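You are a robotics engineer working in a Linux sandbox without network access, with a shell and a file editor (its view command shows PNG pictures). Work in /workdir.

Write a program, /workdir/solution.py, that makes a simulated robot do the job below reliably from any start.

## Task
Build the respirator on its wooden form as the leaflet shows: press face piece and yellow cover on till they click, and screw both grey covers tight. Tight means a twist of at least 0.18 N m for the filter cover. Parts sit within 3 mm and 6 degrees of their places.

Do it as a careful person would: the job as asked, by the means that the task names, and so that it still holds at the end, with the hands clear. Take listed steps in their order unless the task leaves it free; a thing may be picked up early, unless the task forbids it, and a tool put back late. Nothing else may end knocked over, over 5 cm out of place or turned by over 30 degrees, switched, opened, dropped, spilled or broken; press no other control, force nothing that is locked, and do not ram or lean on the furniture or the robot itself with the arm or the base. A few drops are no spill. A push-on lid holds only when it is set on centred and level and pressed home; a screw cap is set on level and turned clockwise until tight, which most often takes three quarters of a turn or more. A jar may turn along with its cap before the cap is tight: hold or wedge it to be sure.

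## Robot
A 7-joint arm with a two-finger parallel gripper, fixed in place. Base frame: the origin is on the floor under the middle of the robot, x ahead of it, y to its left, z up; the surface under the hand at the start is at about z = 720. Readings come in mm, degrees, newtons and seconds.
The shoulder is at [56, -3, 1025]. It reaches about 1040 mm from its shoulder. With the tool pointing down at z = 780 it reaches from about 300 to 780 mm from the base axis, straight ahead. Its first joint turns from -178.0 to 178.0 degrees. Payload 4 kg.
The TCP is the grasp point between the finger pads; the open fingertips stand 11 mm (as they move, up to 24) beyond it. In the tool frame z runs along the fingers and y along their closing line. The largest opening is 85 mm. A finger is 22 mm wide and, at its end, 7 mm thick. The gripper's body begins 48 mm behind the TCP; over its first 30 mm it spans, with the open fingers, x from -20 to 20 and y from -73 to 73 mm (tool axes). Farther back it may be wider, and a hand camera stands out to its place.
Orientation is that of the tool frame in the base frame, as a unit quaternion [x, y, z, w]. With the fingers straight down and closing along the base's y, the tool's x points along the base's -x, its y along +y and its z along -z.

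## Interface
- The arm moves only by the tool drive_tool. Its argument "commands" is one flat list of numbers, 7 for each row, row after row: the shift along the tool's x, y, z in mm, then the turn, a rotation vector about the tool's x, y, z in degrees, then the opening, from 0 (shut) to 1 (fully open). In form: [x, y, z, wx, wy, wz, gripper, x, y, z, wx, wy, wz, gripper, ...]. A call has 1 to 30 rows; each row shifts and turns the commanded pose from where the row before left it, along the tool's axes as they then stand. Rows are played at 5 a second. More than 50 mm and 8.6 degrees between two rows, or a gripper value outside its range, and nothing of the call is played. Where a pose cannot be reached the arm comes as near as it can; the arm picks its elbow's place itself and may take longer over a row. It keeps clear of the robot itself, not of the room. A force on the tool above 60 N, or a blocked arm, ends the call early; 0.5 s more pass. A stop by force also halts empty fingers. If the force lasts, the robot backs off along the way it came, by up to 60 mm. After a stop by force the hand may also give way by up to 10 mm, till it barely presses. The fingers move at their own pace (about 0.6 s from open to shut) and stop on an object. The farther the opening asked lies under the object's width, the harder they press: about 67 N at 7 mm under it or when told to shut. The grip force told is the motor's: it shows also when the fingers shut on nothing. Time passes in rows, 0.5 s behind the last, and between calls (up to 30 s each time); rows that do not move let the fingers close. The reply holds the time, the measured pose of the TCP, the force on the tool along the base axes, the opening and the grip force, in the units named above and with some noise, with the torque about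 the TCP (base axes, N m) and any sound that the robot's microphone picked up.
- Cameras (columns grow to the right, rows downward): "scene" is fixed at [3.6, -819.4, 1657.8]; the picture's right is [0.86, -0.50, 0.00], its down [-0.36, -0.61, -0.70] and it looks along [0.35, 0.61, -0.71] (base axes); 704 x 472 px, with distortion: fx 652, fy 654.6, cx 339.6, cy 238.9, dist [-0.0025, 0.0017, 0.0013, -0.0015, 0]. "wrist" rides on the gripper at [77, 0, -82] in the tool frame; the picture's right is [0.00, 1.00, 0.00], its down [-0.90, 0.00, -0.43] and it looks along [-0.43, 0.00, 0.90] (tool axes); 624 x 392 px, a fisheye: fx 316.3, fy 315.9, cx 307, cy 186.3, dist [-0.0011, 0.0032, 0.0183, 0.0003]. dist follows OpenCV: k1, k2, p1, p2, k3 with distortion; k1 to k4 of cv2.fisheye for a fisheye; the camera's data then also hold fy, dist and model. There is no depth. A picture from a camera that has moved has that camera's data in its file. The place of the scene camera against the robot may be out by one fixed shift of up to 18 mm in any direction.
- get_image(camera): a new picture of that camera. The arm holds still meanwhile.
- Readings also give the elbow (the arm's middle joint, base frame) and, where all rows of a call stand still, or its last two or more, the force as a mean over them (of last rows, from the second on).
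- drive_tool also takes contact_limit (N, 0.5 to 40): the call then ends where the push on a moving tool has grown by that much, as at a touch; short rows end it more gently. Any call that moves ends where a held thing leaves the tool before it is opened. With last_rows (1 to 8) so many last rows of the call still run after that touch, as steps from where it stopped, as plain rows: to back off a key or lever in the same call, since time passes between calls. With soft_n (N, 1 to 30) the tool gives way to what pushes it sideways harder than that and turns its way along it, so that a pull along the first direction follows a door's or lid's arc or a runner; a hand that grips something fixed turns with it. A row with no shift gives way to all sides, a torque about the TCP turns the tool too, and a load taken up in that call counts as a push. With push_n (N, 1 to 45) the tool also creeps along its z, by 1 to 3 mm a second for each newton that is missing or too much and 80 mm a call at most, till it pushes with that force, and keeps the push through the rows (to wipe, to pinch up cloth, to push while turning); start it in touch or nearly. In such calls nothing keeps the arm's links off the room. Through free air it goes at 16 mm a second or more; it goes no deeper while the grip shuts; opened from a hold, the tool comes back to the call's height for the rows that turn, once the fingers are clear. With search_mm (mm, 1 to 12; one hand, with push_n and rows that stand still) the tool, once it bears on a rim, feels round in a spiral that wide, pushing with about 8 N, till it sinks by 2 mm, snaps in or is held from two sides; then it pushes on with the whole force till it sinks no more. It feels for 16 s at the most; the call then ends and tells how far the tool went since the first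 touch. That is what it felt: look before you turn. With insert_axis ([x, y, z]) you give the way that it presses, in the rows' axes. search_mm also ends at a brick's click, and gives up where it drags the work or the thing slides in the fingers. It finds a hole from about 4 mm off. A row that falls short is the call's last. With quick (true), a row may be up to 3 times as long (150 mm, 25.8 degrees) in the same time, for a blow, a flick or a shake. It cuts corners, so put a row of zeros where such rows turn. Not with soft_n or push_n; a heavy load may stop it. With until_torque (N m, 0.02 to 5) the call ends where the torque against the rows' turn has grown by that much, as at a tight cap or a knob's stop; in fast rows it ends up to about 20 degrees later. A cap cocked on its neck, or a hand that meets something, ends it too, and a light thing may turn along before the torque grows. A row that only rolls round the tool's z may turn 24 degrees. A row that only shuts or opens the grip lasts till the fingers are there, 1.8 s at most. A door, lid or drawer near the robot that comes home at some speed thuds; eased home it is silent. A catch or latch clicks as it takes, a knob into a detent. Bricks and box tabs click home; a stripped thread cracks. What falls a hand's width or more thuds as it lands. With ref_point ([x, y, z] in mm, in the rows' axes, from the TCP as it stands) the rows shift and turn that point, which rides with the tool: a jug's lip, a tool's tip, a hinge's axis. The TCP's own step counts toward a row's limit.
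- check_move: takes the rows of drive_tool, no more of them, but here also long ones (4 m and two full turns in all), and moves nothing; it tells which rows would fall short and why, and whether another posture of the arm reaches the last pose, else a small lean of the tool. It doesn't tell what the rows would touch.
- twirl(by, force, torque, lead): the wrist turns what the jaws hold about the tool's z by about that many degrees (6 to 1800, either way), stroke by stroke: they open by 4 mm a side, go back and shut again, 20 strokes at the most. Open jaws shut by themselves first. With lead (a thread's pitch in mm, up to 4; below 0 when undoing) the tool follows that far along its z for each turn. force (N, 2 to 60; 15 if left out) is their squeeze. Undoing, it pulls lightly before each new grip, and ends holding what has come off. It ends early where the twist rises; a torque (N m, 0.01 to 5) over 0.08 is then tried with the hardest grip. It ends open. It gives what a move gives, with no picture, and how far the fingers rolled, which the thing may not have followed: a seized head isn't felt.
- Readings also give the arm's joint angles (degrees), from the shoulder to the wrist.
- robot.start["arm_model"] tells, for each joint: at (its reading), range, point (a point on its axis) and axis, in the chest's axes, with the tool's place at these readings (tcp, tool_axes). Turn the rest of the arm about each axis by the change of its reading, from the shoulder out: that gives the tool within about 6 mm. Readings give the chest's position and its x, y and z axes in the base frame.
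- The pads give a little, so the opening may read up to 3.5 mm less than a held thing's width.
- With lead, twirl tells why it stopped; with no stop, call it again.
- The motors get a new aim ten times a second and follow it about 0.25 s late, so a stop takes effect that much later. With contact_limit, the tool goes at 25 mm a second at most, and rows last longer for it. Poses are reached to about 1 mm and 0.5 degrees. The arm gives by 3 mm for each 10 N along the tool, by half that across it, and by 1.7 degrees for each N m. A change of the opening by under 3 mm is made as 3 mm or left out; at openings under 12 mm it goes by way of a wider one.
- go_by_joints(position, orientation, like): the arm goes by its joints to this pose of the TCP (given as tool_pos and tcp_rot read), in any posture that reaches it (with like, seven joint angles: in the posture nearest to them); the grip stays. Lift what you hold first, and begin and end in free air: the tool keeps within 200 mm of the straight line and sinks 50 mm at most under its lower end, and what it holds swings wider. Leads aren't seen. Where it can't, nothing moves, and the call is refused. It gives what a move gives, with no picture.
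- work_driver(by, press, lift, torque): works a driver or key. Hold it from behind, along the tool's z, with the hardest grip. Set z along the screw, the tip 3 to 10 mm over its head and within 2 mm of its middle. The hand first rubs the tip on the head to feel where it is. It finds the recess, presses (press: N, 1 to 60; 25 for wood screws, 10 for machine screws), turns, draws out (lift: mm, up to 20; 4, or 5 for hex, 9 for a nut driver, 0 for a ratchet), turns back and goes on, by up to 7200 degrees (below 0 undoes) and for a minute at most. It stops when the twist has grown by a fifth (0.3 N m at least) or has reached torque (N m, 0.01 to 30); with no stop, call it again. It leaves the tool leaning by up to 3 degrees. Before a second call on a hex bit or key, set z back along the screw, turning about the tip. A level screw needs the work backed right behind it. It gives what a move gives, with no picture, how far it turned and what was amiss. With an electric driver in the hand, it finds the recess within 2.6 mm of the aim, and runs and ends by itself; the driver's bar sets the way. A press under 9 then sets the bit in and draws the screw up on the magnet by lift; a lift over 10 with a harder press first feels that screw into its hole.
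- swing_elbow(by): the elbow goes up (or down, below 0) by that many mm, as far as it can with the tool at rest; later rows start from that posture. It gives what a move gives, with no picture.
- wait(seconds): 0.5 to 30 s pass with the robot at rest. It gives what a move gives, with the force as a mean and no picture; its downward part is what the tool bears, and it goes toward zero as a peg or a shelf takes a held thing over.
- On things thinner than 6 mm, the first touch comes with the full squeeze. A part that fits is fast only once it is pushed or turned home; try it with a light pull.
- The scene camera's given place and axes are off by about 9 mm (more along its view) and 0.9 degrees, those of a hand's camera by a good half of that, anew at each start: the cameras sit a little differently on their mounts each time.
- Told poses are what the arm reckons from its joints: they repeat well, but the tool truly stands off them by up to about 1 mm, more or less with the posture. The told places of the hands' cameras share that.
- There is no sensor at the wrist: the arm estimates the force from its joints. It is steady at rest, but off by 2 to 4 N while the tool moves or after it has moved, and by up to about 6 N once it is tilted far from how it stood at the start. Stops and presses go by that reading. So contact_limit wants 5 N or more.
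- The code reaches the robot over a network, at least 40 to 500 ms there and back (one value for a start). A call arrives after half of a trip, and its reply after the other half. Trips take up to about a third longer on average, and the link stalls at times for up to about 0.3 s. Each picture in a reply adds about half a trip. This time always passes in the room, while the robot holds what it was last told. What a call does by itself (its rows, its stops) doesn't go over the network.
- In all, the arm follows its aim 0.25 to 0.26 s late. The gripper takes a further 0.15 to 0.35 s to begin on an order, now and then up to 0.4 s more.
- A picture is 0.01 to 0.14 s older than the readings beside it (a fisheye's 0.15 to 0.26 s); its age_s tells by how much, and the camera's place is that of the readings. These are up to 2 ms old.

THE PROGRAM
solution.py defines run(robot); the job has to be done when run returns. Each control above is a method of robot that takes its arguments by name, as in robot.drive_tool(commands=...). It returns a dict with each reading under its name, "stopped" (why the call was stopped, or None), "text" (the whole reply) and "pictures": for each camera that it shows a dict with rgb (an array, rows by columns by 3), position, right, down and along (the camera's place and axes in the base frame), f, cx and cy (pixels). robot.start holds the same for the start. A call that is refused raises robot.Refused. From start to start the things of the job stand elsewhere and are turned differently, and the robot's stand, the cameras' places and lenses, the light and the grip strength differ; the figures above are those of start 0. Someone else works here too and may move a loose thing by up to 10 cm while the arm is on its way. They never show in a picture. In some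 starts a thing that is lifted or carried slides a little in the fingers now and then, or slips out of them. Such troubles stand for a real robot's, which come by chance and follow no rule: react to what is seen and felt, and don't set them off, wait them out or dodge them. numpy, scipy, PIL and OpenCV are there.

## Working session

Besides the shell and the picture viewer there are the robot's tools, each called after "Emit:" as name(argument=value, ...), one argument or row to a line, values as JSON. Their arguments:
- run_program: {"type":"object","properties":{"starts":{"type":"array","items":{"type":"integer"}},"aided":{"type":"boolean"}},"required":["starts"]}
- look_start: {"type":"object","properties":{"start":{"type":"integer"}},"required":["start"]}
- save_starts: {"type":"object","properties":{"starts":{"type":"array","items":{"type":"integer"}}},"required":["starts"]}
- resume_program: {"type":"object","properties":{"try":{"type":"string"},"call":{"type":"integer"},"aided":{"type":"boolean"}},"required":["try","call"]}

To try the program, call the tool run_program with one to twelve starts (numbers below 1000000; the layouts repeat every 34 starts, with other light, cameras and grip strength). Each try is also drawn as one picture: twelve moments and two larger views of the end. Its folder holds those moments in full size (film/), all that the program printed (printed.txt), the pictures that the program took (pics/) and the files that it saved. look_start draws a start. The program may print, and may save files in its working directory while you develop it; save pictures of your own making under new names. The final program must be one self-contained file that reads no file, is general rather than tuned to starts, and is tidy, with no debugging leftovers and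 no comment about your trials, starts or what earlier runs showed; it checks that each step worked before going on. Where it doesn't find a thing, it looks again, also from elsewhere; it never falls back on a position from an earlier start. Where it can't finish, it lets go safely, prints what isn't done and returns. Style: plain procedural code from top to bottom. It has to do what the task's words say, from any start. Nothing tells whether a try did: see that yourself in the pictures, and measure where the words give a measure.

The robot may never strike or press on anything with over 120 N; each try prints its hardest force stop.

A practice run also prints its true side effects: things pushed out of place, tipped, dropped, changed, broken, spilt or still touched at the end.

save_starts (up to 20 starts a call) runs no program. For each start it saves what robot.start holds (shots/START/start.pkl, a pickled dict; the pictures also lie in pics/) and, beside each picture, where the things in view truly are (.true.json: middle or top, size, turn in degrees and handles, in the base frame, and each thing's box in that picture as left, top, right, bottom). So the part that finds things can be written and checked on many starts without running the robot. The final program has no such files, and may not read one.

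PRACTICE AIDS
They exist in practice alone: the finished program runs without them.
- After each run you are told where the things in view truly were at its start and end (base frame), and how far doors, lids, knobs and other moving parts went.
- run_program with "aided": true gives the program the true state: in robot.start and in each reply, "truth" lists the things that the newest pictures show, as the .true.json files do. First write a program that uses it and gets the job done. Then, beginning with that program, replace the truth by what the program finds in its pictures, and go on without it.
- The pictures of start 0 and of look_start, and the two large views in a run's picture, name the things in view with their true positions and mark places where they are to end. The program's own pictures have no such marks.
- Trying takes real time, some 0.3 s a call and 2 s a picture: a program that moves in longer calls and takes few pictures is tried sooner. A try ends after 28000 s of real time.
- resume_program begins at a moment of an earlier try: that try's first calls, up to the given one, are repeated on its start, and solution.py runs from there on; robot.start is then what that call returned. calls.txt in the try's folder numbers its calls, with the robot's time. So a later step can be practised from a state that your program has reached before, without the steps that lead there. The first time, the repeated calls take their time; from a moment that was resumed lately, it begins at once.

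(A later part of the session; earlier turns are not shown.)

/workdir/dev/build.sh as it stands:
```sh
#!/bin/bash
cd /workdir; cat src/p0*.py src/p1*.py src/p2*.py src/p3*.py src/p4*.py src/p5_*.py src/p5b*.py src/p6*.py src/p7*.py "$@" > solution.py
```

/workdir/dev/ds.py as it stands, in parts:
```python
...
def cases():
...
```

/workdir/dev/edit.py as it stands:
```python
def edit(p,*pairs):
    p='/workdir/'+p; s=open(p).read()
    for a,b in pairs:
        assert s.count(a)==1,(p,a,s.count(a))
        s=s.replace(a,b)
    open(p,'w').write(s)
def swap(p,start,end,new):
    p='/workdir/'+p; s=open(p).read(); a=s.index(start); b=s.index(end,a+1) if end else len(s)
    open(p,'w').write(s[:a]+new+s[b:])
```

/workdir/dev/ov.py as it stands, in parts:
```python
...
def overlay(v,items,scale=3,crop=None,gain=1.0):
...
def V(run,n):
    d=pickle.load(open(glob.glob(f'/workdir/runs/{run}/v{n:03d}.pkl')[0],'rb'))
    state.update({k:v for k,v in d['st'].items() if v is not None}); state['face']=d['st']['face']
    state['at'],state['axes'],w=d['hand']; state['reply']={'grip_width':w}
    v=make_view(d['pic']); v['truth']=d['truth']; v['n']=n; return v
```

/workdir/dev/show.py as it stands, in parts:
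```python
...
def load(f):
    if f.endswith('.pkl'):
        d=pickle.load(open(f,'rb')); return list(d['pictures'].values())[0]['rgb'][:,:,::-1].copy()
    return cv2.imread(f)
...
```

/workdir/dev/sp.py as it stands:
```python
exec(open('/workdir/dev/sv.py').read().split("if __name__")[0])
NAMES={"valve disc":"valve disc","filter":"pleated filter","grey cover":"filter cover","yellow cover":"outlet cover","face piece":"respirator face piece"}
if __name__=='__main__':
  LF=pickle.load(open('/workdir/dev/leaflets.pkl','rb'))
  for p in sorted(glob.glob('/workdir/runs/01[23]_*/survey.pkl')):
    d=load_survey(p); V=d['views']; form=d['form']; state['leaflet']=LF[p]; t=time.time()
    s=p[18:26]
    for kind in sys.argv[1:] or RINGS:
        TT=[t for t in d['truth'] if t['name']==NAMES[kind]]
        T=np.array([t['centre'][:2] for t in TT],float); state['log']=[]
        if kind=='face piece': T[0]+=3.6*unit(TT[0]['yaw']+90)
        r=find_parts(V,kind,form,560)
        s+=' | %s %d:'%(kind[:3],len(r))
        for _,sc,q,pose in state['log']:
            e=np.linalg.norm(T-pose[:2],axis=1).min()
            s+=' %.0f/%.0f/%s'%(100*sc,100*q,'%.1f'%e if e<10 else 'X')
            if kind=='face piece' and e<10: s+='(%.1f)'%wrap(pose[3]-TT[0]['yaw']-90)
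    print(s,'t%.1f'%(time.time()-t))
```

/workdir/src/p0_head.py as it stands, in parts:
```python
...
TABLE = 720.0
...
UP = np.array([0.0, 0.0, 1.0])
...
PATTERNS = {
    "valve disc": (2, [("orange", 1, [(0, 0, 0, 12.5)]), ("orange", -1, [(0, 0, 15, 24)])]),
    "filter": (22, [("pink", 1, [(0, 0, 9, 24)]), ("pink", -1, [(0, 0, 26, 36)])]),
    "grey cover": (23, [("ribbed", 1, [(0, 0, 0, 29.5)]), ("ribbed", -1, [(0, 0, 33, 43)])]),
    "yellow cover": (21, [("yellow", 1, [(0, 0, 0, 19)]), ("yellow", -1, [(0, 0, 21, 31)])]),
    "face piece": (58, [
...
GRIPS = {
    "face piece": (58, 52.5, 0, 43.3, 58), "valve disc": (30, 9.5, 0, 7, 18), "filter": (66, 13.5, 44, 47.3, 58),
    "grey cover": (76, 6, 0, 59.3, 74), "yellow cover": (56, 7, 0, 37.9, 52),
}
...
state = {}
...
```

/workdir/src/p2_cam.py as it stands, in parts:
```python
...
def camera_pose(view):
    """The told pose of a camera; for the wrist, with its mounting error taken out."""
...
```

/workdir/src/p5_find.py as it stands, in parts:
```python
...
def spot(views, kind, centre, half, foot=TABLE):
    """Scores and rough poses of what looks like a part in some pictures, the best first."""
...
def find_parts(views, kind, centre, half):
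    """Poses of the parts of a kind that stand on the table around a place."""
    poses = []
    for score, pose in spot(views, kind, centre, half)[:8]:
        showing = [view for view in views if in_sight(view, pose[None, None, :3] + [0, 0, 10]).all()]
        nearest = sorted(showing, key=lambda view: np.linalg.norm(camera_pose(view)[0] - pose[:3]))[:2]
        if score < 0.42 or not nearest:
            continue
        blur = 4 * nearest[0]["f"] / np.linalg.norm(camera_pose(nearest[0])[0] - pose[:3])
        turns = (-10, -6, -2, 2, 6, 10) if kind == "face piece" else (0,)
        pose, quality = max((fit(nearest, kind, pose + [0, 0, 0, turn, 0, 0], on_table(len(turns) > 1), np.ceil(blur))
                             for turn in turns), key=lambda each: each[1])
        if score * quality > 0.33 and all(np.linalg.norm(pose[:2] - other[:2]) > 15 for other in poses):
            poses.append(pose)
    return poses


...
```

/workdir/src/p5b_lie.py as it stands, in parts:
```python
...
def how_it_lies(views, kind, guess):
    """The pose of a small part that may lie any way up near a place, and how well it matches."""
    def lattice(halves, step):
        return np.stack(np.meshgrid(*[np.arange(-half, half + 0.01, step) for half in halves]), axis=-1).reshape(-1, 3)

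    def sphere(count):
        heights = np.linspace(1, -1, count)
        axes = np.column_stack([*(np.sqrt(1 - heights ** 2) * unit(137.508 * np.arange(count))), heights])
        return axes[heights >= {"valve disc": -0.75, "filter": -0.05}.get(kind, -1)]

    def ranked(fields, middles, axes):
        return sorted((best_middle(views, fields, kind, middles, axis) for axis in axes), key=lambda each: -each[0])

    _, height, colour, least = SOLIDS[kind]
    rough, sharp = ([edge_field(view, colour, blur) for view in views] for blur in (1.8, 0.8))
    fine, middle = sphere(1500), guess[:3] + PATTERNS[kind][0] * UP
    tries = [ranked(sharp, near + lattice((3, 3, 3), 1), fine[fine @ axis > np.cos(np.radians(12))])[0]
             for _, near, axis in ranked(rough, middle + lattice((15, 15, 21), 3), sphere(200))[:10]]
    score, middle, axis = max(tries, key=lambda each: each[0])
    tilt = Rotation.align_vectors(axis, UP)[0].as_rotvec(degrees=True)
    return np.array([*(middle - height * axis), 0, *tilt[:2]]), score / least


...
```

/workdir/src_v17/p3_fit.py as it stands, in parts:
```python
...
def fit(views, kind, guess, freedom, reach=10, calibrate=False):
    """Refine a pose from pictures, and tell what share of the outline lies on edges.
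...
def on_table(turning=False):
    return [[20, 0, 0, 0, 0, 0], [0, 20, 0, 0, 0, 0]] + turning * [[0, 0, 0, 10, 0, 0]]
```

```bash
cd /workdir; cat > dev/t9.py <<'E'
import sys; sys.path.insert(0,'dev')
from ov import *
import glob
E={}
for run in sorted(glob.glob('runs/021_*')):
    for f in sorted(glob.glob(run+'/v*.pkl')):
        d=pickle.load(open(f,'rb'))
        if d['st']['held'] or d['hand'][0][2]>835 or d['hand'][1][2,2]>-0.999: continue
        kind=[k for k in GRIPS if abs(GRIPS[k][0]-d['hand'][2])<1.0]
        if not kind: continue
        kind=kind[0]
        v=V(run[5:],int(f[-7:-4])); state['leaflet']=d['st']['leaflet']
        r=find_parts([v],kind,v['hand'][0],120)
        T=[t for t in d['truth'] if t['name']==NAMES[kind] and np.linalg.norm(np.array(t['centre'][:2])-v['hand'][0][:2])<30]
        if not T: continue
        if not r: print('miss',run,f,kind); continue
        p=min(r,key=lambda p:np.linalg.norm(p[:2]-T[0]['centre'][:2]))
        E.setdefault(kind,[]).append(np.array([*(p[:2]-T[0]['centre'][:2]),0])@d['hand'][1])
for k,e in E.items(): e=np.array(e); print(k,len(e),'mean',e.mean(0)[:2].round(2),'std',e.std(0)[:2].round(2),'max',np.abs(e-e.mean(0)).max(0)[:2].round(2))
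E
python dev/t9.py; python - <<'E'
import sys; sys.path.insert(0,'dev')
from edit import *
edit('src/p5_find.py',('''        blur = 4 * nearest[0]["f"] / np.linalg.norm(camera_pose(nearest[0])[0] - pose[:3])
        turns = (-10, -6, -2, 2, 6, 10) if kind == "face piece" else (0,)
        pose, quality = max((fit(nearest, kind, pose + [0, 0, 0, turn, 0, 0], on_table(len(turns) > 1), np.ceil(blur))
                             for turn in turns), key=lambda each: each[1])
''','''        sight = camera_pose(nearest[0])[0] - pose[:3] - PATTERNS[kind][0] * UP
        nearer, reach = np.array([*(sight / sight[2]), 0, 0, 0]), np.ceil(4 * nearest[0]["f"] / np.linalg.norm(sight))
        turns = (-10, -6, -2, 2, 6, 10) if kind == "face piece" else (0,)
        pose, quality = max((fit(nearest, kind, pose + [0, 0, 0, turn, 0, 0], on_table(len(turns) > 1) + [nearer], reach)
                             for turn in turns), key=lambda each: each[1])
        pose -= (pose[2] - TABLE) * nearer
'''))
E
dev/build.sh; python dev/t9.py
```

```text
miss runs/021_start4 runs/021_start4/v066.pkl grey cover
face piece 8 mean [3.23 0.05] std [0.44 0.63] max [0.73 1.04]
valve disc 48 mean [-0.66  0.05] std [0.72 0.45] max [1.43 1.24]
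filter 37 mean [-0.29  0.16] std [0.55 0.43] max [1.03 1.16]
grey cover 33 mean [-0.36  0.05] std [0.62 0.52] max [1.28 0.86]
yellow cover 16 mean [-0.19  0.05] std [0.47 0.52] max [0.98 0.96]
face piece 8 mean [3.26 0.04] std [0.48 0.68] max [0.68 1.18]
valve disc 48 mean [-0.65  0.05] std [0.72 0.45] max [1.43 1.24]
filter 37 mean [-0.3   0.15] std [0.54 0.43] max [1.03 1.15]
grey cover 34 mean [-0.39  0.06] std [0.6  0.52] max [1.32 0.87]
yellow cover 16 mean [-0.21  0.06] std [0.47 0.52] max [0.95 0.96]
```

```bash
cd /workdir; cat dev/t4.py dev/t2.py; cat dev/ds.py | head -40; python dev/t4.py "grey cover,yellow cover" 019_start12 019_start9 020_start11 020_start12 020_start16 020_start9 021_start14 2>&1 | cut -c1-170
```

```text
exec(open('/workdir/dev/ov.py').read())
for f in sorted(sum([glob.glob('/workdir/runs/%s/e*.pkl'%a) for a in sys.argv[2:]],[])):
    e=pickle.load(open(f,'rb')); run=f.split('/')[-2]; kind=e['kind']
    if kind.split()[0] not in sys.argv[1]: continue
    vs=[V(run,e['n']+i) for i in range(3)]; t0=time.time()
    pose,m=how_face_lies(vs,e['guess']) if kind=='face piece' else how_it_lies(vs,kind,e['guess'])
    half={'valve disc':9,'face piece':31}.get(kind,11); t=e['t']
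    print(run,e['n'],kind,'match %.2f'%m,'tilt %.0f'%np.linalg.norm(pose[4:]),t and (t['tilt'],np.round(pose[:3]+half*pose_axes(pose)[:,2]-t['centre'])),'%.0fs'%(time.time()-t0),flush=True)
exec(open('/workdir/dev/ds.py').read().split("if __name__")[0])
C=pickle.load(open('/workdir/dev/cases.pkl','rb'))
TUBES = {
    "valve disc": [(0, 12.5, -4, -2), (0, 3.9, -2, 14)],
    "filter": [(9, 24, -11, -8.4), (9, 24, -8.4, 8.4), (9, 24, 8.4, 11)],
    "grey cover": [(27.6, 29.5, -12, 11.7), (16.6, 19.3, 10.7, 11.7), (0, 8.2, 10.7, 11.7)],
    "yellow cover": [(17, 19.1, -11, 10.7), (0, 5, 9.7, 10.7)],
}
GATE={"valve disc":"orange","filter":"pink","grey cover":"grey","yellow cover":"yellow"}
_col=coloured
def coloured(view,colour):
    if colour=="grey":
        hue, saturation, value = cv2.split(view["hsv"])
        return ((saturation*value<0.1)&(value>0.25)&(value<0.74)).astype(np.float32)
    return _col(view,colour)
from functools import lru_cache
@lru_cache(None)
def tube_outline(kind, slant):
    """Edges of a part as seen from so many degrees off its axis, toward its x: points and tangents."""
    eye = np.array([np.sin(np.radians(slant)), 0, np.cos(np.radians(slant))])
    rings = {(radius, height) for tube in TUBES[kind] for radius in tube[:2] if radius for height in tube[2:]}
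    edges = [[*(radius * unit(angle)), height, *unit(angle + 90), 0]
             for radius, height in rings for angle in np.linspace(0, 360, int(12 + 1.2 * radius), endpoint=False)]
    if 10 < slant < 170:
        edges += [[0, side * outer, height, 0, 0, 1] for _, outer, low, high in TUBES[kind] for side in (-1, 1)
                  for height in np.arange(low + 1, high, 3 / eye[0])]
    points, tangents = np.hsplit(np.array(edges), 2)
    rays = points[:, None] + np.arange(0.5, 70, 0.5)[:, None] * eye
    radius, height = np.linalg.norm(rays[..., :2], axis=-1), rays[..., 2]
    solids = TUBES[kind] + ("cover" in kind) * [(0, *TUBES[kind][0][:1], *TUBES[kind][-1][2:])]
    hidden = np.any([(radius > inner + 0.1 * np.sign(inner)) & (radius < outer - 0.1) & (height > low + 0.1) & (height < high - 0.1)
                     for inner, outer, low, high in solids], axis=(0, 2))
    return points[~hidden], tangents[~hidden]

def edge_field(view, kind, blur):
    """Direction (as a doubled angle) and certainty of the edges near a part's colour."""
    smooth = cv2.GaussianBlur(view["tone"], (0, 0), 0.7)
    slope = cv2.Sobel(smooth, -1, 1, 0) / 8 + 1j * cv2.Sobel(smooth, -1, 0, 1) / 8
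    field = (slope ** 2).sum(axis=2) / ((np.abs(slope) ** 2).sum(axis=2) + EPS ** 2)
    mask = coloured(view, GATE[kind])
    field *= open_part(view) * cv2.dilate(mask, np.ones((5, 5)))
    if kind in ("valve disc","yellow cover","filter"):
        m=cv2.GaussianBlur(mask,(0,0),0.8); s=cv2.Sobel(m,-1,1,0)/8+1j*cv2.Sobel(m,-1,0,1)/8
        field=0.5*field+0.5*s**2/(np.abs(s)**2+0.15**2)*open_part(view)
    return cv2.GaussianBlur(np.dstack([field.real, field.imag]).astype(np.float32), (0, 0), blur)
EPS=0.02
def match(views, fields, kind, middles, axis):
    total = 0
    centre=middles.mean(axis=0)
    for view, field in zip(views, fields):
        eye = view["eye"] - centre
        aside = np.cross(axis, eye) + 1e-6
        frame = np.array([np.cross(aside, axis), aside, axis]); frame /= np.linalg.norm(frame, axis=1, keepdims=True)
        points, tangents = tube_outline(kind, 2*round(np.degrees(np.arccos(np.clip(axis @ eye / np.linalg.norm(eye),-1,1)))/2))
        allp = project(view, centre + np.concatenate([points @ frame, (points + tangents) @ frame, middles-centre,[[0,0,0]]]))
        n=len(points); pixels=allp[:n]; along=(allp[n:2*n]-pixels)@[1,1j]; shifts=allp[2*n:-1]-allp[-1]
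        want=-along**2/np.maximum(np.abs(along),1e-6)/np.abs(along).max()
        found=sample(field,pixels[None]+shifts[:,None])
        total=total+(found[...,0]@want.real+found[...,1]@want.imag)/np.abs(want).sum()**PW/100**(1-PW)
    return total/len(views)
PW=0.5
def lattice(half,step):
    return np.stack(np.meshgrid(*[np.arange(-h,h+.01,step) for h in half]),axis=-1).reshape(-1,3)
def sphere(n):
    z=np.linspace(1,-1,n); return np.column_stack([(np.sqrt(1-z*z)*unit(137.508*np.arange(n))).T,z])
def lie(views,kind,middle):
    for v in views: v["eye"]=camera_pose(v)[0]
    fields=[edge_field(v,kind,1.6) for v in views]
    def best(fields,middles,axes):
        r=[]
        for axis in axes:
            s=match(views,fields,kind,middles,axis); r.append((s.max(),middles[s.argmax()],axis))
        return sorted(r,key=lambda e:-e[0])
    r=best(fields,middle+lattice((12,12,21),3),sphere(150))
    fields=[edge_field(v,kind,0.8) for v in views]; fine=sphere(1500)
    out=[best(fields,m+lattice((3,3,3),1),fine[fine@a>np.cos(np.radians(12))])[0] for s,m,a in r[:8]]
    return sorted(out,key=lambda e:-e[0])
MID={"valve disc":5,"filter":0,"grey cover":0,"yellow cover":0}
if __name__=='__main__':
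  rng=np.random.default_rng(0)
  for c in sorted(C,key=lambda c:c['kind']):
    p=np.array(c['t']['centre']); kind=c['kind']
    if p[2]<700 or (sys.argv[1:] and kind.split()[0] not in sys.argv[1:]): continue
    vs=[V(c['run'],c['n']+i) for i in range(3)]
    vs=[v for v in vs if in_sight(v,p[None,None]).all()]
    if not vs: continue
    t=time.time(); r=lie(vs,kind,p+rng.uniform(-1,1,3)*[6,6,10]); s,m,a=r[0]
    alt=[e for e in r if abs(e[2]@a)<0.8 or (kind!='filter' and e[2]@a<0)]
    print(c['run'][9:],c['n'],kind,'views',len(vs),'t',c['t']['tilt'],'got %.0f'%np.degrees(np.arccos(a[2])),'err',np.round(m+MID[kind]*a-p),'s %.2f'%s,'alt','%.2f t%.0f'%(alt[0][0],np.degrees(np.arccos(alt[0][2][2]))) if alt else '-','%.1fs'%(time.time()-t))
exec(open('/workdir/dev/ov.py').read())
import re
NAMES={"valve disc":"valve disc","filter":"pleated filter","grey cover":"filter cover","yellow cover":"outlet cover"}
def cases():
    out=[]
    for f in sorted(glob.glob('/workdir/runs/*/drops.txt')):
        run=f.split('/')[-2]
        for l in open(f):
            m=re.match(r'DROP (.*) v (\d+) f \S+ rel \[(.*)\] tilt (\d+) \[(.*), (.*)\]',l)
            if not m: continue
            kind,n=m[1],int(m[2]); rel=np.array(m[3].split(),float)
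            vs=[V(run,n+i) for i in range(3)]
            xy=beside(state['form'],*rel)
            T=[t for v in vs for t in v['truth'] if t['name']==NAMES[kind]]
            t=min(T,key=lambda t:np.linalg.norm(np.array(t['centre'][:2])-xy))
            out.append(dict(run=run,n=n,kind=kind,t=t,rel=rel))
    return out
if __name__=='__main__':
    C=cases(); pickle.dump(C,open('/workdir/dev/cases.pkl','wb'))
    for kind in NAMES:
        tiles=[]
        for c in C:
            if c['kind']!=kind or c['t']['centre'][2]<700: continue
            vs=[V(c['run'],c['n']+i) for i in range(3)]; p=np.array(c['t']['centre'])
            vs=[v for v in vs if in_sight(v,p[None,None]).all()]
            for v in vs[:2]:
                px=project(v,p); d=np.linalg.norm(camera_pose(v)[0]-p); h=int(v['f']*(28 if kind=='valve disc' else 48)/d)+2
                im=cv2.getRectSubPix((np.clip(v['rgb'],0,1)**0.7*255).astype(np.uint8)[:,:,::-1].copy(),(2*h,2*h),tuple(px.tolist()))
                im=cv2.resize(im,(160,160),interpolation=cv2.INTER_CUBIC); cv2.putText(im,'%s/%d t%d'%(c['run'][9:],c['n'],c['t']['tilt']),(2,12),0,0.42,(0,0,255),1); tiles.append(im)
        while len(tiles)%8: tiles.append(0*tiles[0])
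        cv2.imwrite('/workdir/dev/c_%s.png'%kind.split()[0],np.vstack([np.hstack(tiles[i:i+8]) for i in range(0,len(tiles),8)]))
020_start12 150 grey cover match 0.70 tilt 72 (0, array([-13.,   9.,  12.])) 4s
020_start12 153 grey cover match 1.07 tilt 0 (180, array([0., 1., 2.])) 3s
020_start12 162 grey cover match 1.03 tilt 0 (180, array([1., 2., 2.])) 3s
020_start12 170 grey cover match 1.47 tilt 180 (180, array([-0.,  1.,  1.])) 3s
020_start12 176 grey cover match 1.10 tilt 0 (180, array([0., 1., 2.])) 3s
020_start12 184 grey cover match 1.13 tilt 0 (180, array([0., 1., 2.])) 3s
020_start12 192 grey cover match 1.46 tilt 180 (180, array([1., 0., 1.])) 3s
020_start12 198 grey cover match 1.11 tilt 0 (180, array([0., 1., 2.])) 4s
020_start12 206 grey cover match 1.50 tilt 180 (180, array([-0.,  0.,  1.])) 3s
020_start12 212 grey cover match 1.49 tilt 180 (180, array([-0.,  1.,  1.])) 3s
020_start12 218 grey cover match 1.06 tilt 0 (180, array([0., 1., 2.])) 3s
021_start14 57 grey cover match 1.68 tilt 0 (0, array([-1., -0., -1.])) 3s
021_start14 70 yellow cover match 1.43 tilt 176 (180, array([-1.,  0.,  1.])) 2s
021_start14 76 yellow cover match 1.18 tilt 88 (90, array([-1.,  0.,  2.])) 2s
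021_start14 82 yellow cover match 1.24 tilt 88 (90, array([-0.,  0.,  1.])) 2s
021_start14 88 yellow cover match 1.26 tilt 88 (90, array([-1.,  1.,  1.])) 2s
021_start14 94 yellow cover match 1.21 tilt 88 (90, array([-1.,  0.,  2.])) 2s
021_start14 100 yellow cover match 1.23 tilt 88 (90, array([-1.,  1.,  1.])) 2s
021_start14 106 yellow cover match 1.26 tilt 88 (90, array([-1.,  0.,  1.])) 2s
021_start14 112 yellow cover match 1.25 tilt 88 (90, array([-1.,  0.,  1.])) 2s
021_start14 118 yellow cover match 1.23 tilt 88 (90, array([-1.,  0.,  1.])) 2s
021_start14 124 yellow cover match 1.23 tilt 88 (90, array([-1.,  0.,  1.])) 2s
```

```bash
cd /workdir; python - <<'E'
import sys; sys.path.insert(0,'dev')
from edit import *
edit('src/p5b_lie.py',("fine[fine @ axis > np.cos(np.radians(12))]","fine[np.abs(fine @ axis) > np.cos(np.radians(12))]"))
E
dev/build.sh; python dev/t4.py "grey cover" 020_start12 | cut -c1-170;  python - <<'E'
import pickle
for c in pickle.load(open('/workdir/dev/cases.pkl','rb')):
    if c['kind']=='grey cover': print(c['run'],c['n'],c['t']['centre'],c['t']['tilt'],c['rel'])
E
grep -n "grey" runs/020_start12/log.txt | grep -E "suspects|EXAMINE|set_down" | cut -c1-260 | head -20
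```

```text
020_start12 150 grey cover match 0.70 tilt 72 (0, array([-13.,   9.,  12.])) 5s
020_start12 153 grey cover match 1.24 tilt 180 (180, array([0., 1., 4.])) 4s
020_start12 162 grey cover match 1.06 tilt 180 (180, array([1., 2., 4.])) 4s
020_start12 170 grey cover match 1.47 tilt 180 (180, array([-0.,  1.,  1.])) 4s
020_start12 176 grey cover match 1.22 tilt 180 (180, array([0., 1., 4.])) 4s
020_start12 184 grey cover match 1.22 tilt 180 (180, array([0., 1., 4.])) 4s
020_start12 192 grey cover match 1.46 tilt 180 (180, array([1., 0., 1.])) 4s
020_start12 198 grey cover match 1.23 tilt 180 (180, array([0., 1., 4.])) 4s
020_start12 206 grey cover match 1.50 tilt 180 (180, array([-0.,  0.,  1.])) 4s
020_start12 212 grey cover match 1.49 tilt 180 (180, array([-0.,  1.,  1.])) 4s
020_start12 218 grey cover match 1.15 tilt 180 (180, array([0., 1., 4.])) 4s
018_start11 48 [384.0, -319.0, 732.0] 180 [-126. -218.]
018_start11 48 [331.0, -350.0, 732.0] 0 [-179. -249.]
018_start11 54 [618.0, -632.0, 750.0] 90 [ 108. -532.]
018_start12 48 [392.0, 376.0, 800.0] 30 [-17.  39.]
018_start12 53 [589.0, 65.0, 749.0] 90 [ -99. -320.]
018_start16 53 [613.0, -324.0, 732.0] 180 [ 103. -174.]
018_start16 58 [365.0, -334.0, 732.0] 180 [-145. -184.]
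018_start17 57 [456.0, 483.0, 742.0] 23 [  4. 168.]
018_start17 57 [576.0, 344.0, 800.0] 21 [ -9. -15.]
018_start35 48 [550.0, 374.0, 801.0] 24 [-7. 25.]
018_start35 53 [631.0, 284.0, 749.0] 165 [-13. -96.]
018_start9 45 [491.0, -123.0, 804.0] 10 [-19.  26.]
018_start9 53 [451.0, -238.0, 749.0] 15 [-59. -89.]
246:1173.5 suspects [[{},{},{}],grey cover,[385. 325.7 846.7],260] -> [[632.5 208.2 736. 0. 0. 0. ],[310. 225.7 736. 0. 0. 0. ]]
248:1186.0 EXAMINE grey cover 150 guess [632.5 208.2 736. ] got None truth ([663.0, 192.0, 732.0], 0)
250:1201.8 EXAMINE grey cover 153 guess [310.  225.7 736. ] got (array([304. , 216.7, 734. ]), 'tilt 0') truth ([304.0, 216.0, 732.0], 180)
275:1281.6 suspects [[{},{},{}],grey cover,[320.6 460.4 779.9],260] -> [[320.6 462.9 736. 0. 0. 0. ],[473.1 320.4 712. 0. 0. 0. ],[455.6 340.4 772. 0. 0. 0. ],[430.6 337.9 760. 0. 0. 0. ],[440.6 357.9 796. 0. 0. 0. ],[165.6 250.4 736. 0. 0. 0. ],[ 80.6 352.9 7
277:1293.6 EXAMINE grey cover 162 guess [320.6 462.9 736. ] got (array([321.6, 462.9, 734. ]), 'tilt 0') truth ([321.0, 461.0, 732.0], 180)
284:1324.5 suspects [[{},{},{}],grey cover,[320.8 461. 774.4],260] -> [[320.8 461. 724. 0. 0. 0. ],[473.3 321. 712. 0. 0. 0. ],[455.8 341. 772. 0. 0. 0. ],[ 80.8 353.5 736. 0. 0. 0. ],[425.8 343.5 772. 0. 0. 0. ]]
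286:1336.5 EXAMINE grey cover 170 guess [320.8 461.  724. ] got (array([320.8, 462. , 733. ]), 'tilt 180') truth ([321.0, 461.0, 732.0], 180)
289:1372.0 suspects [[{},{},{}],grey cover,[320.6 477. 743.8],260] -> [[323.1 462. 736. 0. 0. 0. ],[475.6 319.5 712. 0. 0. 0. ],[455.6 339.5 772. 0. 0. 0. ],[430.6 337. 760. 0. 0. 0. ],[438.1 359.5 796. 0. 0. 0. ],[180.6 229.5 712. 0. 0. 0. ],[ 73.1 352. 724. 
291:1383.9 EXAMINE grey cover 176 guess [323.1 462.  736. ] got (array([321.1, 462. , 734. ]), 'tilt 0') truth ([321.0, 461.0, 732.0], 180)
298:1416.4 suspects [[{},{},{}],grey cover,[321.4 461.7 774.7],260] -> [[321.4 461.7 736. 0. 0. 0. ],[466.4 329.2 748. 0. 0. 0. ],[448.9 349.2 784. 0. 0. 0. ],[131.4 264.2 712. 0. 0. 0. ],[ 78.9 354.2 736. 0. 0. 0. ],[426.4 344.2 772. 0. 0. 0. ],[168.9 236.7 7
300:1428.6 EXAMINE grey cover 184 guess [321.4 461.7 736. ] got (array([321.4, 461.7, 734. ]), 'tilt 0') truth ([321.0, 461.0, 732.0], 180)
307:1460.4 suspects [[{},{},{}],grey cover,[321.6 461.3 774.6],260] -> [[321.6 461.3 724. 0. 0. 0. ],[466.6 328.8 748. 0. 0. 0. ],[166.6 238.8 724. 0. 0. 0. ],[449.1 351.3 784. 0. 0. 0. ],[426.6 343.8 772. 0. 0. 0. ],[ 74.1 358.8 736. 0. 0. 0. ],[131.6 263.8 7
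309:1472.5 EXAMINE grey cover 192 guess [321.6 461.3 724. ] got (array([321.6, 461.3, 733. ]), 'tilt 180') truth ([321.0, 461.0, 732.0], 180)
312:1506.4 suspects [[{},{},{}],grey cover,[321.4 477. 743. ],260] -> [[321.4 462. 736. 0. 0. 0. ],[473.9 319.5 712. 0. 0. 0. ],[453.9 342. 772. 0. 0. 0. ],[128.9 264.5 712. 0. 0. 0. ],[178.9 229.5 712. 0. 0. 0. ],[428.9 337. 760. 0. 0. 0. ],[ 73.9 352. 724. 0
314:1518.3 EXAMINE grey cover 198 guess [321.4 462.  736. ] got (array([321.4, 462. , 734. ]), 'tilt 0') truth ([321.0, 461.0, 732.0], 180)
321:1551.1 suspects [[{},{},{}],grey cover,[320.8 461.3 775. ],260] -> [[320.8 461.3 724. 0. 0. 0. ],[465.8 326.3 748. 0. 0. 0. ],[448.3 351.3 784. 0. 0. 0. ],[ 83.3 351.3 736. 0. 0. 0. ],[425.8 343.8 772. 0. 0. 0. ]]
323:1563.1 EXAMINE grey cover 206 guess [320.8 461.3 724. ] got (array([320.8, 461.3, 733. ]), 'tilt 180') truth ([321.0, 461.0, 732.0], 180)
326:1598.4 suspects [[{},{},{}],grey cover,[320.3 476.1 743.2],260] -> [[322.8 461.1 724. 0. 0. 0. ],[460.3 333.6 760. 0. 0. 0. ],[430.3 336.1 760. 0. 0. 0. ],[440.3 358.6 796. 0. 0. 0. ],[ 72.8 353.6 724. 0. 0. 0. ],[175.3 231.1 712. 0. 0. 0. ]]
328:1610.6 EXAMINE grey cover 212 guess [322.8 461.1 724. ] got (array([320.8, 462.1, 733. ]), 'tilt 180') truth ([321.0, 461.0, 732.0], 180)
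331:1645.8 suspects [[{},{},{}],grey cover,[320.5 477.3 743.3],260] -> [[323. 462.3 736. 0. 0. 0. ],[465.5 327.3 748. 0. 0. 0. ],[153. 244.8 712. 0. 0. 0. ],[448. 349.8 784. 0. 0. 0. ],[ 73. 362.3 736. 0. 0. 0. ],[138. 272.3 724. 0. 0. 0. ]]
```

View /workdir/dev/c_grey.png

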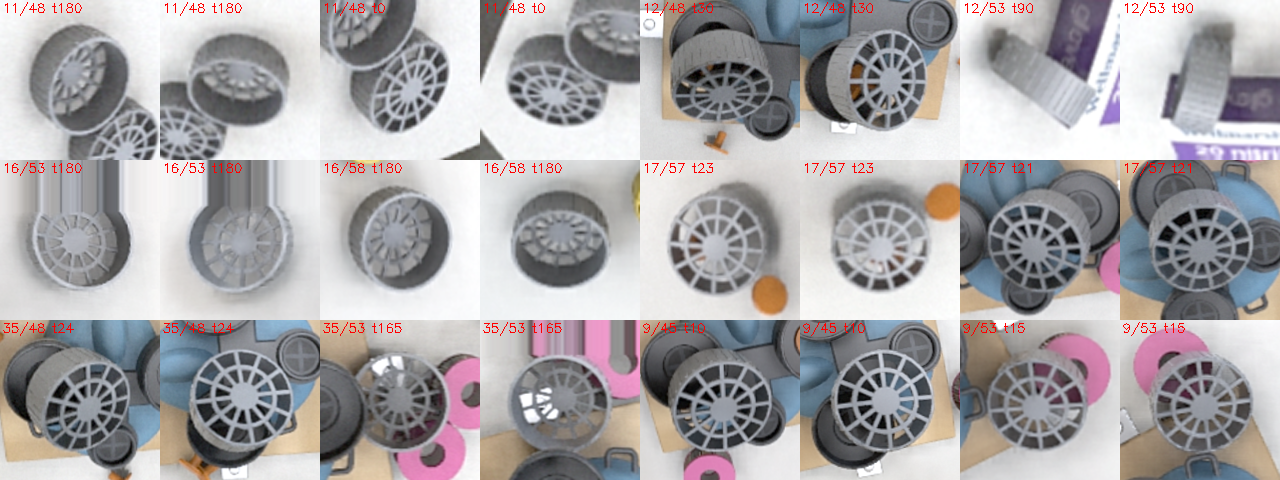

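```bash
cd /workdir; python - <<'E'
import sys; sys.path.insert(0,'dev')
from edit import *
edit('src/p5b_lie.py',("guess[:3] + PATTERNS[kind][0] * UP","guess[:3] + height * UP"),("lattice((15, 15, 21), 3)","lattice((15, 15, 24), 3)"))
E
dev/build.sh; python dev/t4.py "grey cover" 020_start12 | cut -c1-170 | head -4; python dev/t4.py "face piece" 019_start12 019_start9 020_start11 020_start12 020_start16 020_start9 | cut -c1-170; grep -h "face piece" runs/020_start11/log.txt | grep -E "suspects|EXAMINE" | cut -c1-330 | head
```

```text
020_start12 150 grey cover match 0.76 tilt 72 (0, array([-12.,   9.,  13.])) 5s
020_start12 153 grey cover match 1.45 tilt 180 (180, array([0., 1., 1.])) 5s
020_start12 162 grey cover match 1.53 tilt 180 (180, array([1., 1., 0.])) 4s
020_start12 170 grey cover match 1.48 tilt 180 (180, array([-0.,  1.,  1.])) 5s
Still running in the background as job /tmp/bash_jobs.1000/ba80f98cb759 (pid 4646).
```

```bash
cd /workdir; ls runs/019_start12/e* runs/019_start9/e* runs/020_*/e* | wc -l; python - <<'E'
import pickle,glob
for f in sorted(glob.glob('/workdir/runs/0[12][90]_*/e*.pkl')):
    e=pickle.load(open(f,'rb'))
    if e['kind']=='face piece': print(f[14:],e['guess'][:4].round(),e['t'] and (e['t']['centre'],e['t']['tilt']), None if e['pose'] is None else e['pose'].round())
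E
cat /tmp/bash_jobs.1000/ba80f98cb759/stdout
```

```text
94
019_start12/e018.pkl [404. 359. 724.  70.] ([409.0, 357.0, 780.0], 18) None
019_start12/e021.pkl [204. 231. 712.  50.] None None
019_start12/e024.pkl [204. 263. 796. 110.] None None
019_start12/e027.pkl [284. 243. 796.  40.] None None
019_start12/e037.pkl [ 640. -143.  748.   40.] None None
019_start12/e040.pkl [-28. 209. 736. 340.] None None
019_start12/e043.pkl [-12. 237. 760. 340.] None None
019_start12/e046.pkl [-72. 173. 712. 110.] None None
019_start12/e056.pkl [164. 109. 712.  50.] None None
019_start12/e059.pkl [ 552. -171.  784.   60.] None None
019_start12/e062.pkl [ 240. -203.  796.  350.] None None
019_start12/e065.pkl [164.  85. 724.  60.] None None
019_start12/e075.pkl [  68. -203.  772.  140.] None None
019_start12/e078.pkl [ 128. -219.  796.   90.] None None
019_start12/e081.pkl [  -4. -199.  772.   40.] None None
019_start12/e084.pkl [180.   5. 724.  90.] None None
019_start9/e018.pkl [474. -43. 712.  10.] ([476.0, -47.0, 758.0], 7) [480. -50. 728.   8.  -7.  -2.]
019_start9/e024.pkl [479. 152. 712.  20.] ([477.0, 150.0, 751.0], 0) [480. 151. 721.  20.   0.  -0.]
020_start11/e018.pkl [458.  13. 712.   0.] ([459.0, 13.0, 757.0], 6) None
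020_start11/e021.pkl [ 254. -131.  712.   40.] None None
020_start11/e024.pkl [246.  45. 712.   0.] None None
020_start11/e027.pkl [ 274. -115.  736.   30.] None None
020_start11/e037.pkl [ 289. -633.  724.  350.] None None
020_start11/e040.pkl [ 313. -605.  748.  350.] None None
020_start11/e043.pkl [ 269. -513.  736.   10.] None None
020_start11/e046.pkl [249. 275. 712.   0.] None None
020_start11/e056.pkl [485.   3. 784.   0.] ([459.0, 13.0, 757.0], 6) [370. -58. 758. 317. -22.  18.]
020_start11/e069.pkl [461.   7. 724.   0.] ([459.0, 13.0, 757.0], 6) None
020_start11/e072.pkl [477. -13. 760.   0.] ([459.0, 13.0, 757.0], 6) None
020_start11/e075.pkl [493. -33. 796.   0.] None [422. -52. 728. 174. -10.   4.]
020_start11/e088.pkl [461.   7. 724.   0.] ([459.0, 13.0, 757.0], 6) None
020_start11/e091.pkl [477. -13. 760.   0.] ([459.0, 13.0, 757.0], 6) None
020_start11/e094.pkl [493. -33. 796.   0.] None [431. -38. 719. 167. -11.  -8.]
020_start11/e107.pkl [461.   7. 724.   0.] ([459.0, 13.0, 757.0], 6) None
020_start11/e110.pkl [477. -13. 760.   0.] ([459.0, 13.0, 757.0], 6) None
020_start11/e113.pkl [493. -33. 796.   0.] None [421. -49. 679. 187. -32.   8.]
020_start11/e119.pkl [ 178. -486.  712.    0.] None [ 157. -485.  695.    1.    2.   25.]
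020_start11/e125.pkl [ -74. -504.  748.  340.] None [ -81. -501.  742.  351.   -7.  -24.]
020_start11/e131.pkl [-168.   25.  748.  220.] None [-114.   32.  789.  216.  -15.   -5.]
020_start11/e137.pkl [-177.  207.  712.   70.] None [-139.  207.  672.  116.   30.   -7.]
020_start12/e018.pkl [333. 414. 712.  50.] ([335.0, 412.0, 758.0], 7) [340. 413. 728.  50.  -4.  -6.]
020_start12/e024.pkl [299. 574. 712.  70.] ([299.0, 573.0, 751.0], 0) [301. 576. 721.  68.   0.  -0.]
020_start16/e018.pkl [ 514. -166.  724.    0.] ([512.0, -162.0, 779.0], 20) [ 512. -152.  750.    3.   19.    4.]
020_start16/e024.pkl [ 514. -167.  724.    0.] ([512.0, -162.0, 779.0], 20) [ 513. -152.  750.    3.   19.    4.]
020_start16/e030.pkl [ 511. -167.  724.    0.] ([512.0, -162.0, 779.0], 20) [ 513. -152.  750.    3.   19.    4.]
020_start16/e036.pkl [ 514. -168.  736.    0.] ([512.0, -162.0, 779.0], 20) [ 511. -152.  748.    4.   18.    4.]
020_start16/e042.pkl [ 513. -166.  736.    0.] ([512.0, -162.0, 779.0], 20) [ 513. -152.  750.    3.   19.    4.]
020_start16/e048.pkl [ 511. -167.  724.   10.] ([512.0, -162.0, 779.0], 20) [ 513. -152.  750.    3.   19.    4.]
020_start16/e054.pkl [ 511. -168.  724.    0.] ([512.0, -162.0, 779.0], 20) [ 509. -147.  748.    3.   24.    9.]
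020_start16/e060.pkl [ 514. -167.  736.    0.] ([512.0, -162.0, 779.0], 20) [ 512. -151.  750.    3.   19.    4.]
020_start16/e066.pkl [ 514. -166.  736.    0.] ([512.0, -162.0, 779.0], 20) [ 513. -152.  750.    3.   19.    4.]
020_start16/e072.pkl [ 511. -167.  724.    0.] ([512.0, -162.0, 779.0], 20) [ 513. -152.  750.    3.   19.    4.]
020_start9/e018.pkl [ 512. -150.  724.    0.] ([509.0, -150.0, 765.0], 0) [ 512. -150.  735.   -0.    0.   -0.]
020_start9/e024.pkl [500. 151. 712.  20.] ([498.0, 149.0, 751.0], 0) [501. 150. 721.  19.  -0.  -0.]
020_start12 150 grey cover match 0.76 tilt 72 (0, array([-12.,   9.,  13.])) 5s
020_start12 153 grey cover match 1.45 tilt 180 (180, array([0., 1., 1.])) 5s
020_start12 162 grey cover match 1.53 tilt 180 (180, array([1., 1., 0.])) 4s
020_start12 170 grey cover match 1.48 tilt 180 (180, array([-0.,  1.,  1.])) 5s
```

```bash
cd /workdir; kill -- -$(cat /tmp/bash_jobs.1000/ba80f98cb759/pid); cat > dev/t10.py <<'E'
exec(open('/workdir/dev/ov.py').read())
rows=[]
for run,n,p in (('020_start11',18,[462,13,727,0,0,0]),('019_start12',18,[409,357,750,70,0,0]),('020_start16',18,[512,-152,750,3,19,4])):
    vs=[V(run,n+i) for i in range(3)]
    t=[t for v in vs for t in v['truth'] if 'face' in t['name']][0]; print(t)
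    e=pickle.load(open(f'/workdir/runs/{run}/e{n:03d}.pkl','rb'))
    found = sorted([each for foot in range(-8, 60, 8) for each in spot(vs, "face piece", e['guess'], 130, TABLE + foot)],key=lambda e:-e[0])
    print([(round(float(s),2),p[:4].round()) for s,p in found[:5]])
    t0=time.time(); pose,q=fit(vs,'face piece',np.array(p,float),np.diag([8,8,12,8,10,10]),16); print(pose,q,time.time()-t0)
    rows.append(np.hstack([overlay(v,[('face piece',pose)],scale=1,crop=[62,0,562,392]) for v in vs]))
cv2.imwrite('dev/t.png',np.vstack(rows))
E
python dev/t10.py
```

```text
{'name': 'respirator face piece', 'centre': [459.0, 13.0, 757.0], 'size': [142.0, 145.0, 62.0], 'yaw': -89.0, 'tilt': 6, 'foot_top_z': [717.0, 797.0]}
[(0.92, array([460.,  15., 720.,   0.])), (0.89, array([460.,  15., 712.,   0.])), (0.84, array([460.,  15., 728.,   0.])), (0.68, array([460.,  15., 736.,   0.])), (0.51, array([460.,  15., 744.,   0.]))]
[462.74   8.41 728.1    0.74  -3.72  -0.53] 0.43520309477756286 0.40247416496276855
{'name': 'respirator face piece', 'centre': [409.0, 357.0, 780.0], 'size': [142.0, 145.0, 62.0], 'yaw': -25.0, 'tilt': 18, 'foot_top_z': [720.0, 839.0]}
[(0.82, array([406., 361., 736.,  70.])), (0.81, array([406., 361., 728.,  70.])), (0.77, array([406., 361., 744.,  70.])), (0.72, array([406., 361., 720.,  70.])), (0.68, array([402., 361., 752.,  60.]))]
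[421.96 350.8  751.26  70.27  -1.65  -3.1 ] 0.2984778292521509 0.3591156005859375
{'name': 'respirator face piece', 'centre': [512.0, -162.0, 779.0], 'size': [142.0, 145.0, 62.0], 'yaw': -88.0, 'tilt': 20, 'foot_top_z': [721.0, 836.0]}
[(0.82, array([ 512., -168.,  736.,    0.])), (0.8, array([ 516., -164.,  728.,    0.])), (0.77, array([ 512., -168.,  744.,    0.])), (0.71, array([ 516., -168.,  720.,    0.])), (0.66, array([ 512., -168.,  752.,    0.]))]
[ 512.14 -151.73  749.98    2.79   19.48    4.24] 0.6974193548387096 0.2843639850616455
```

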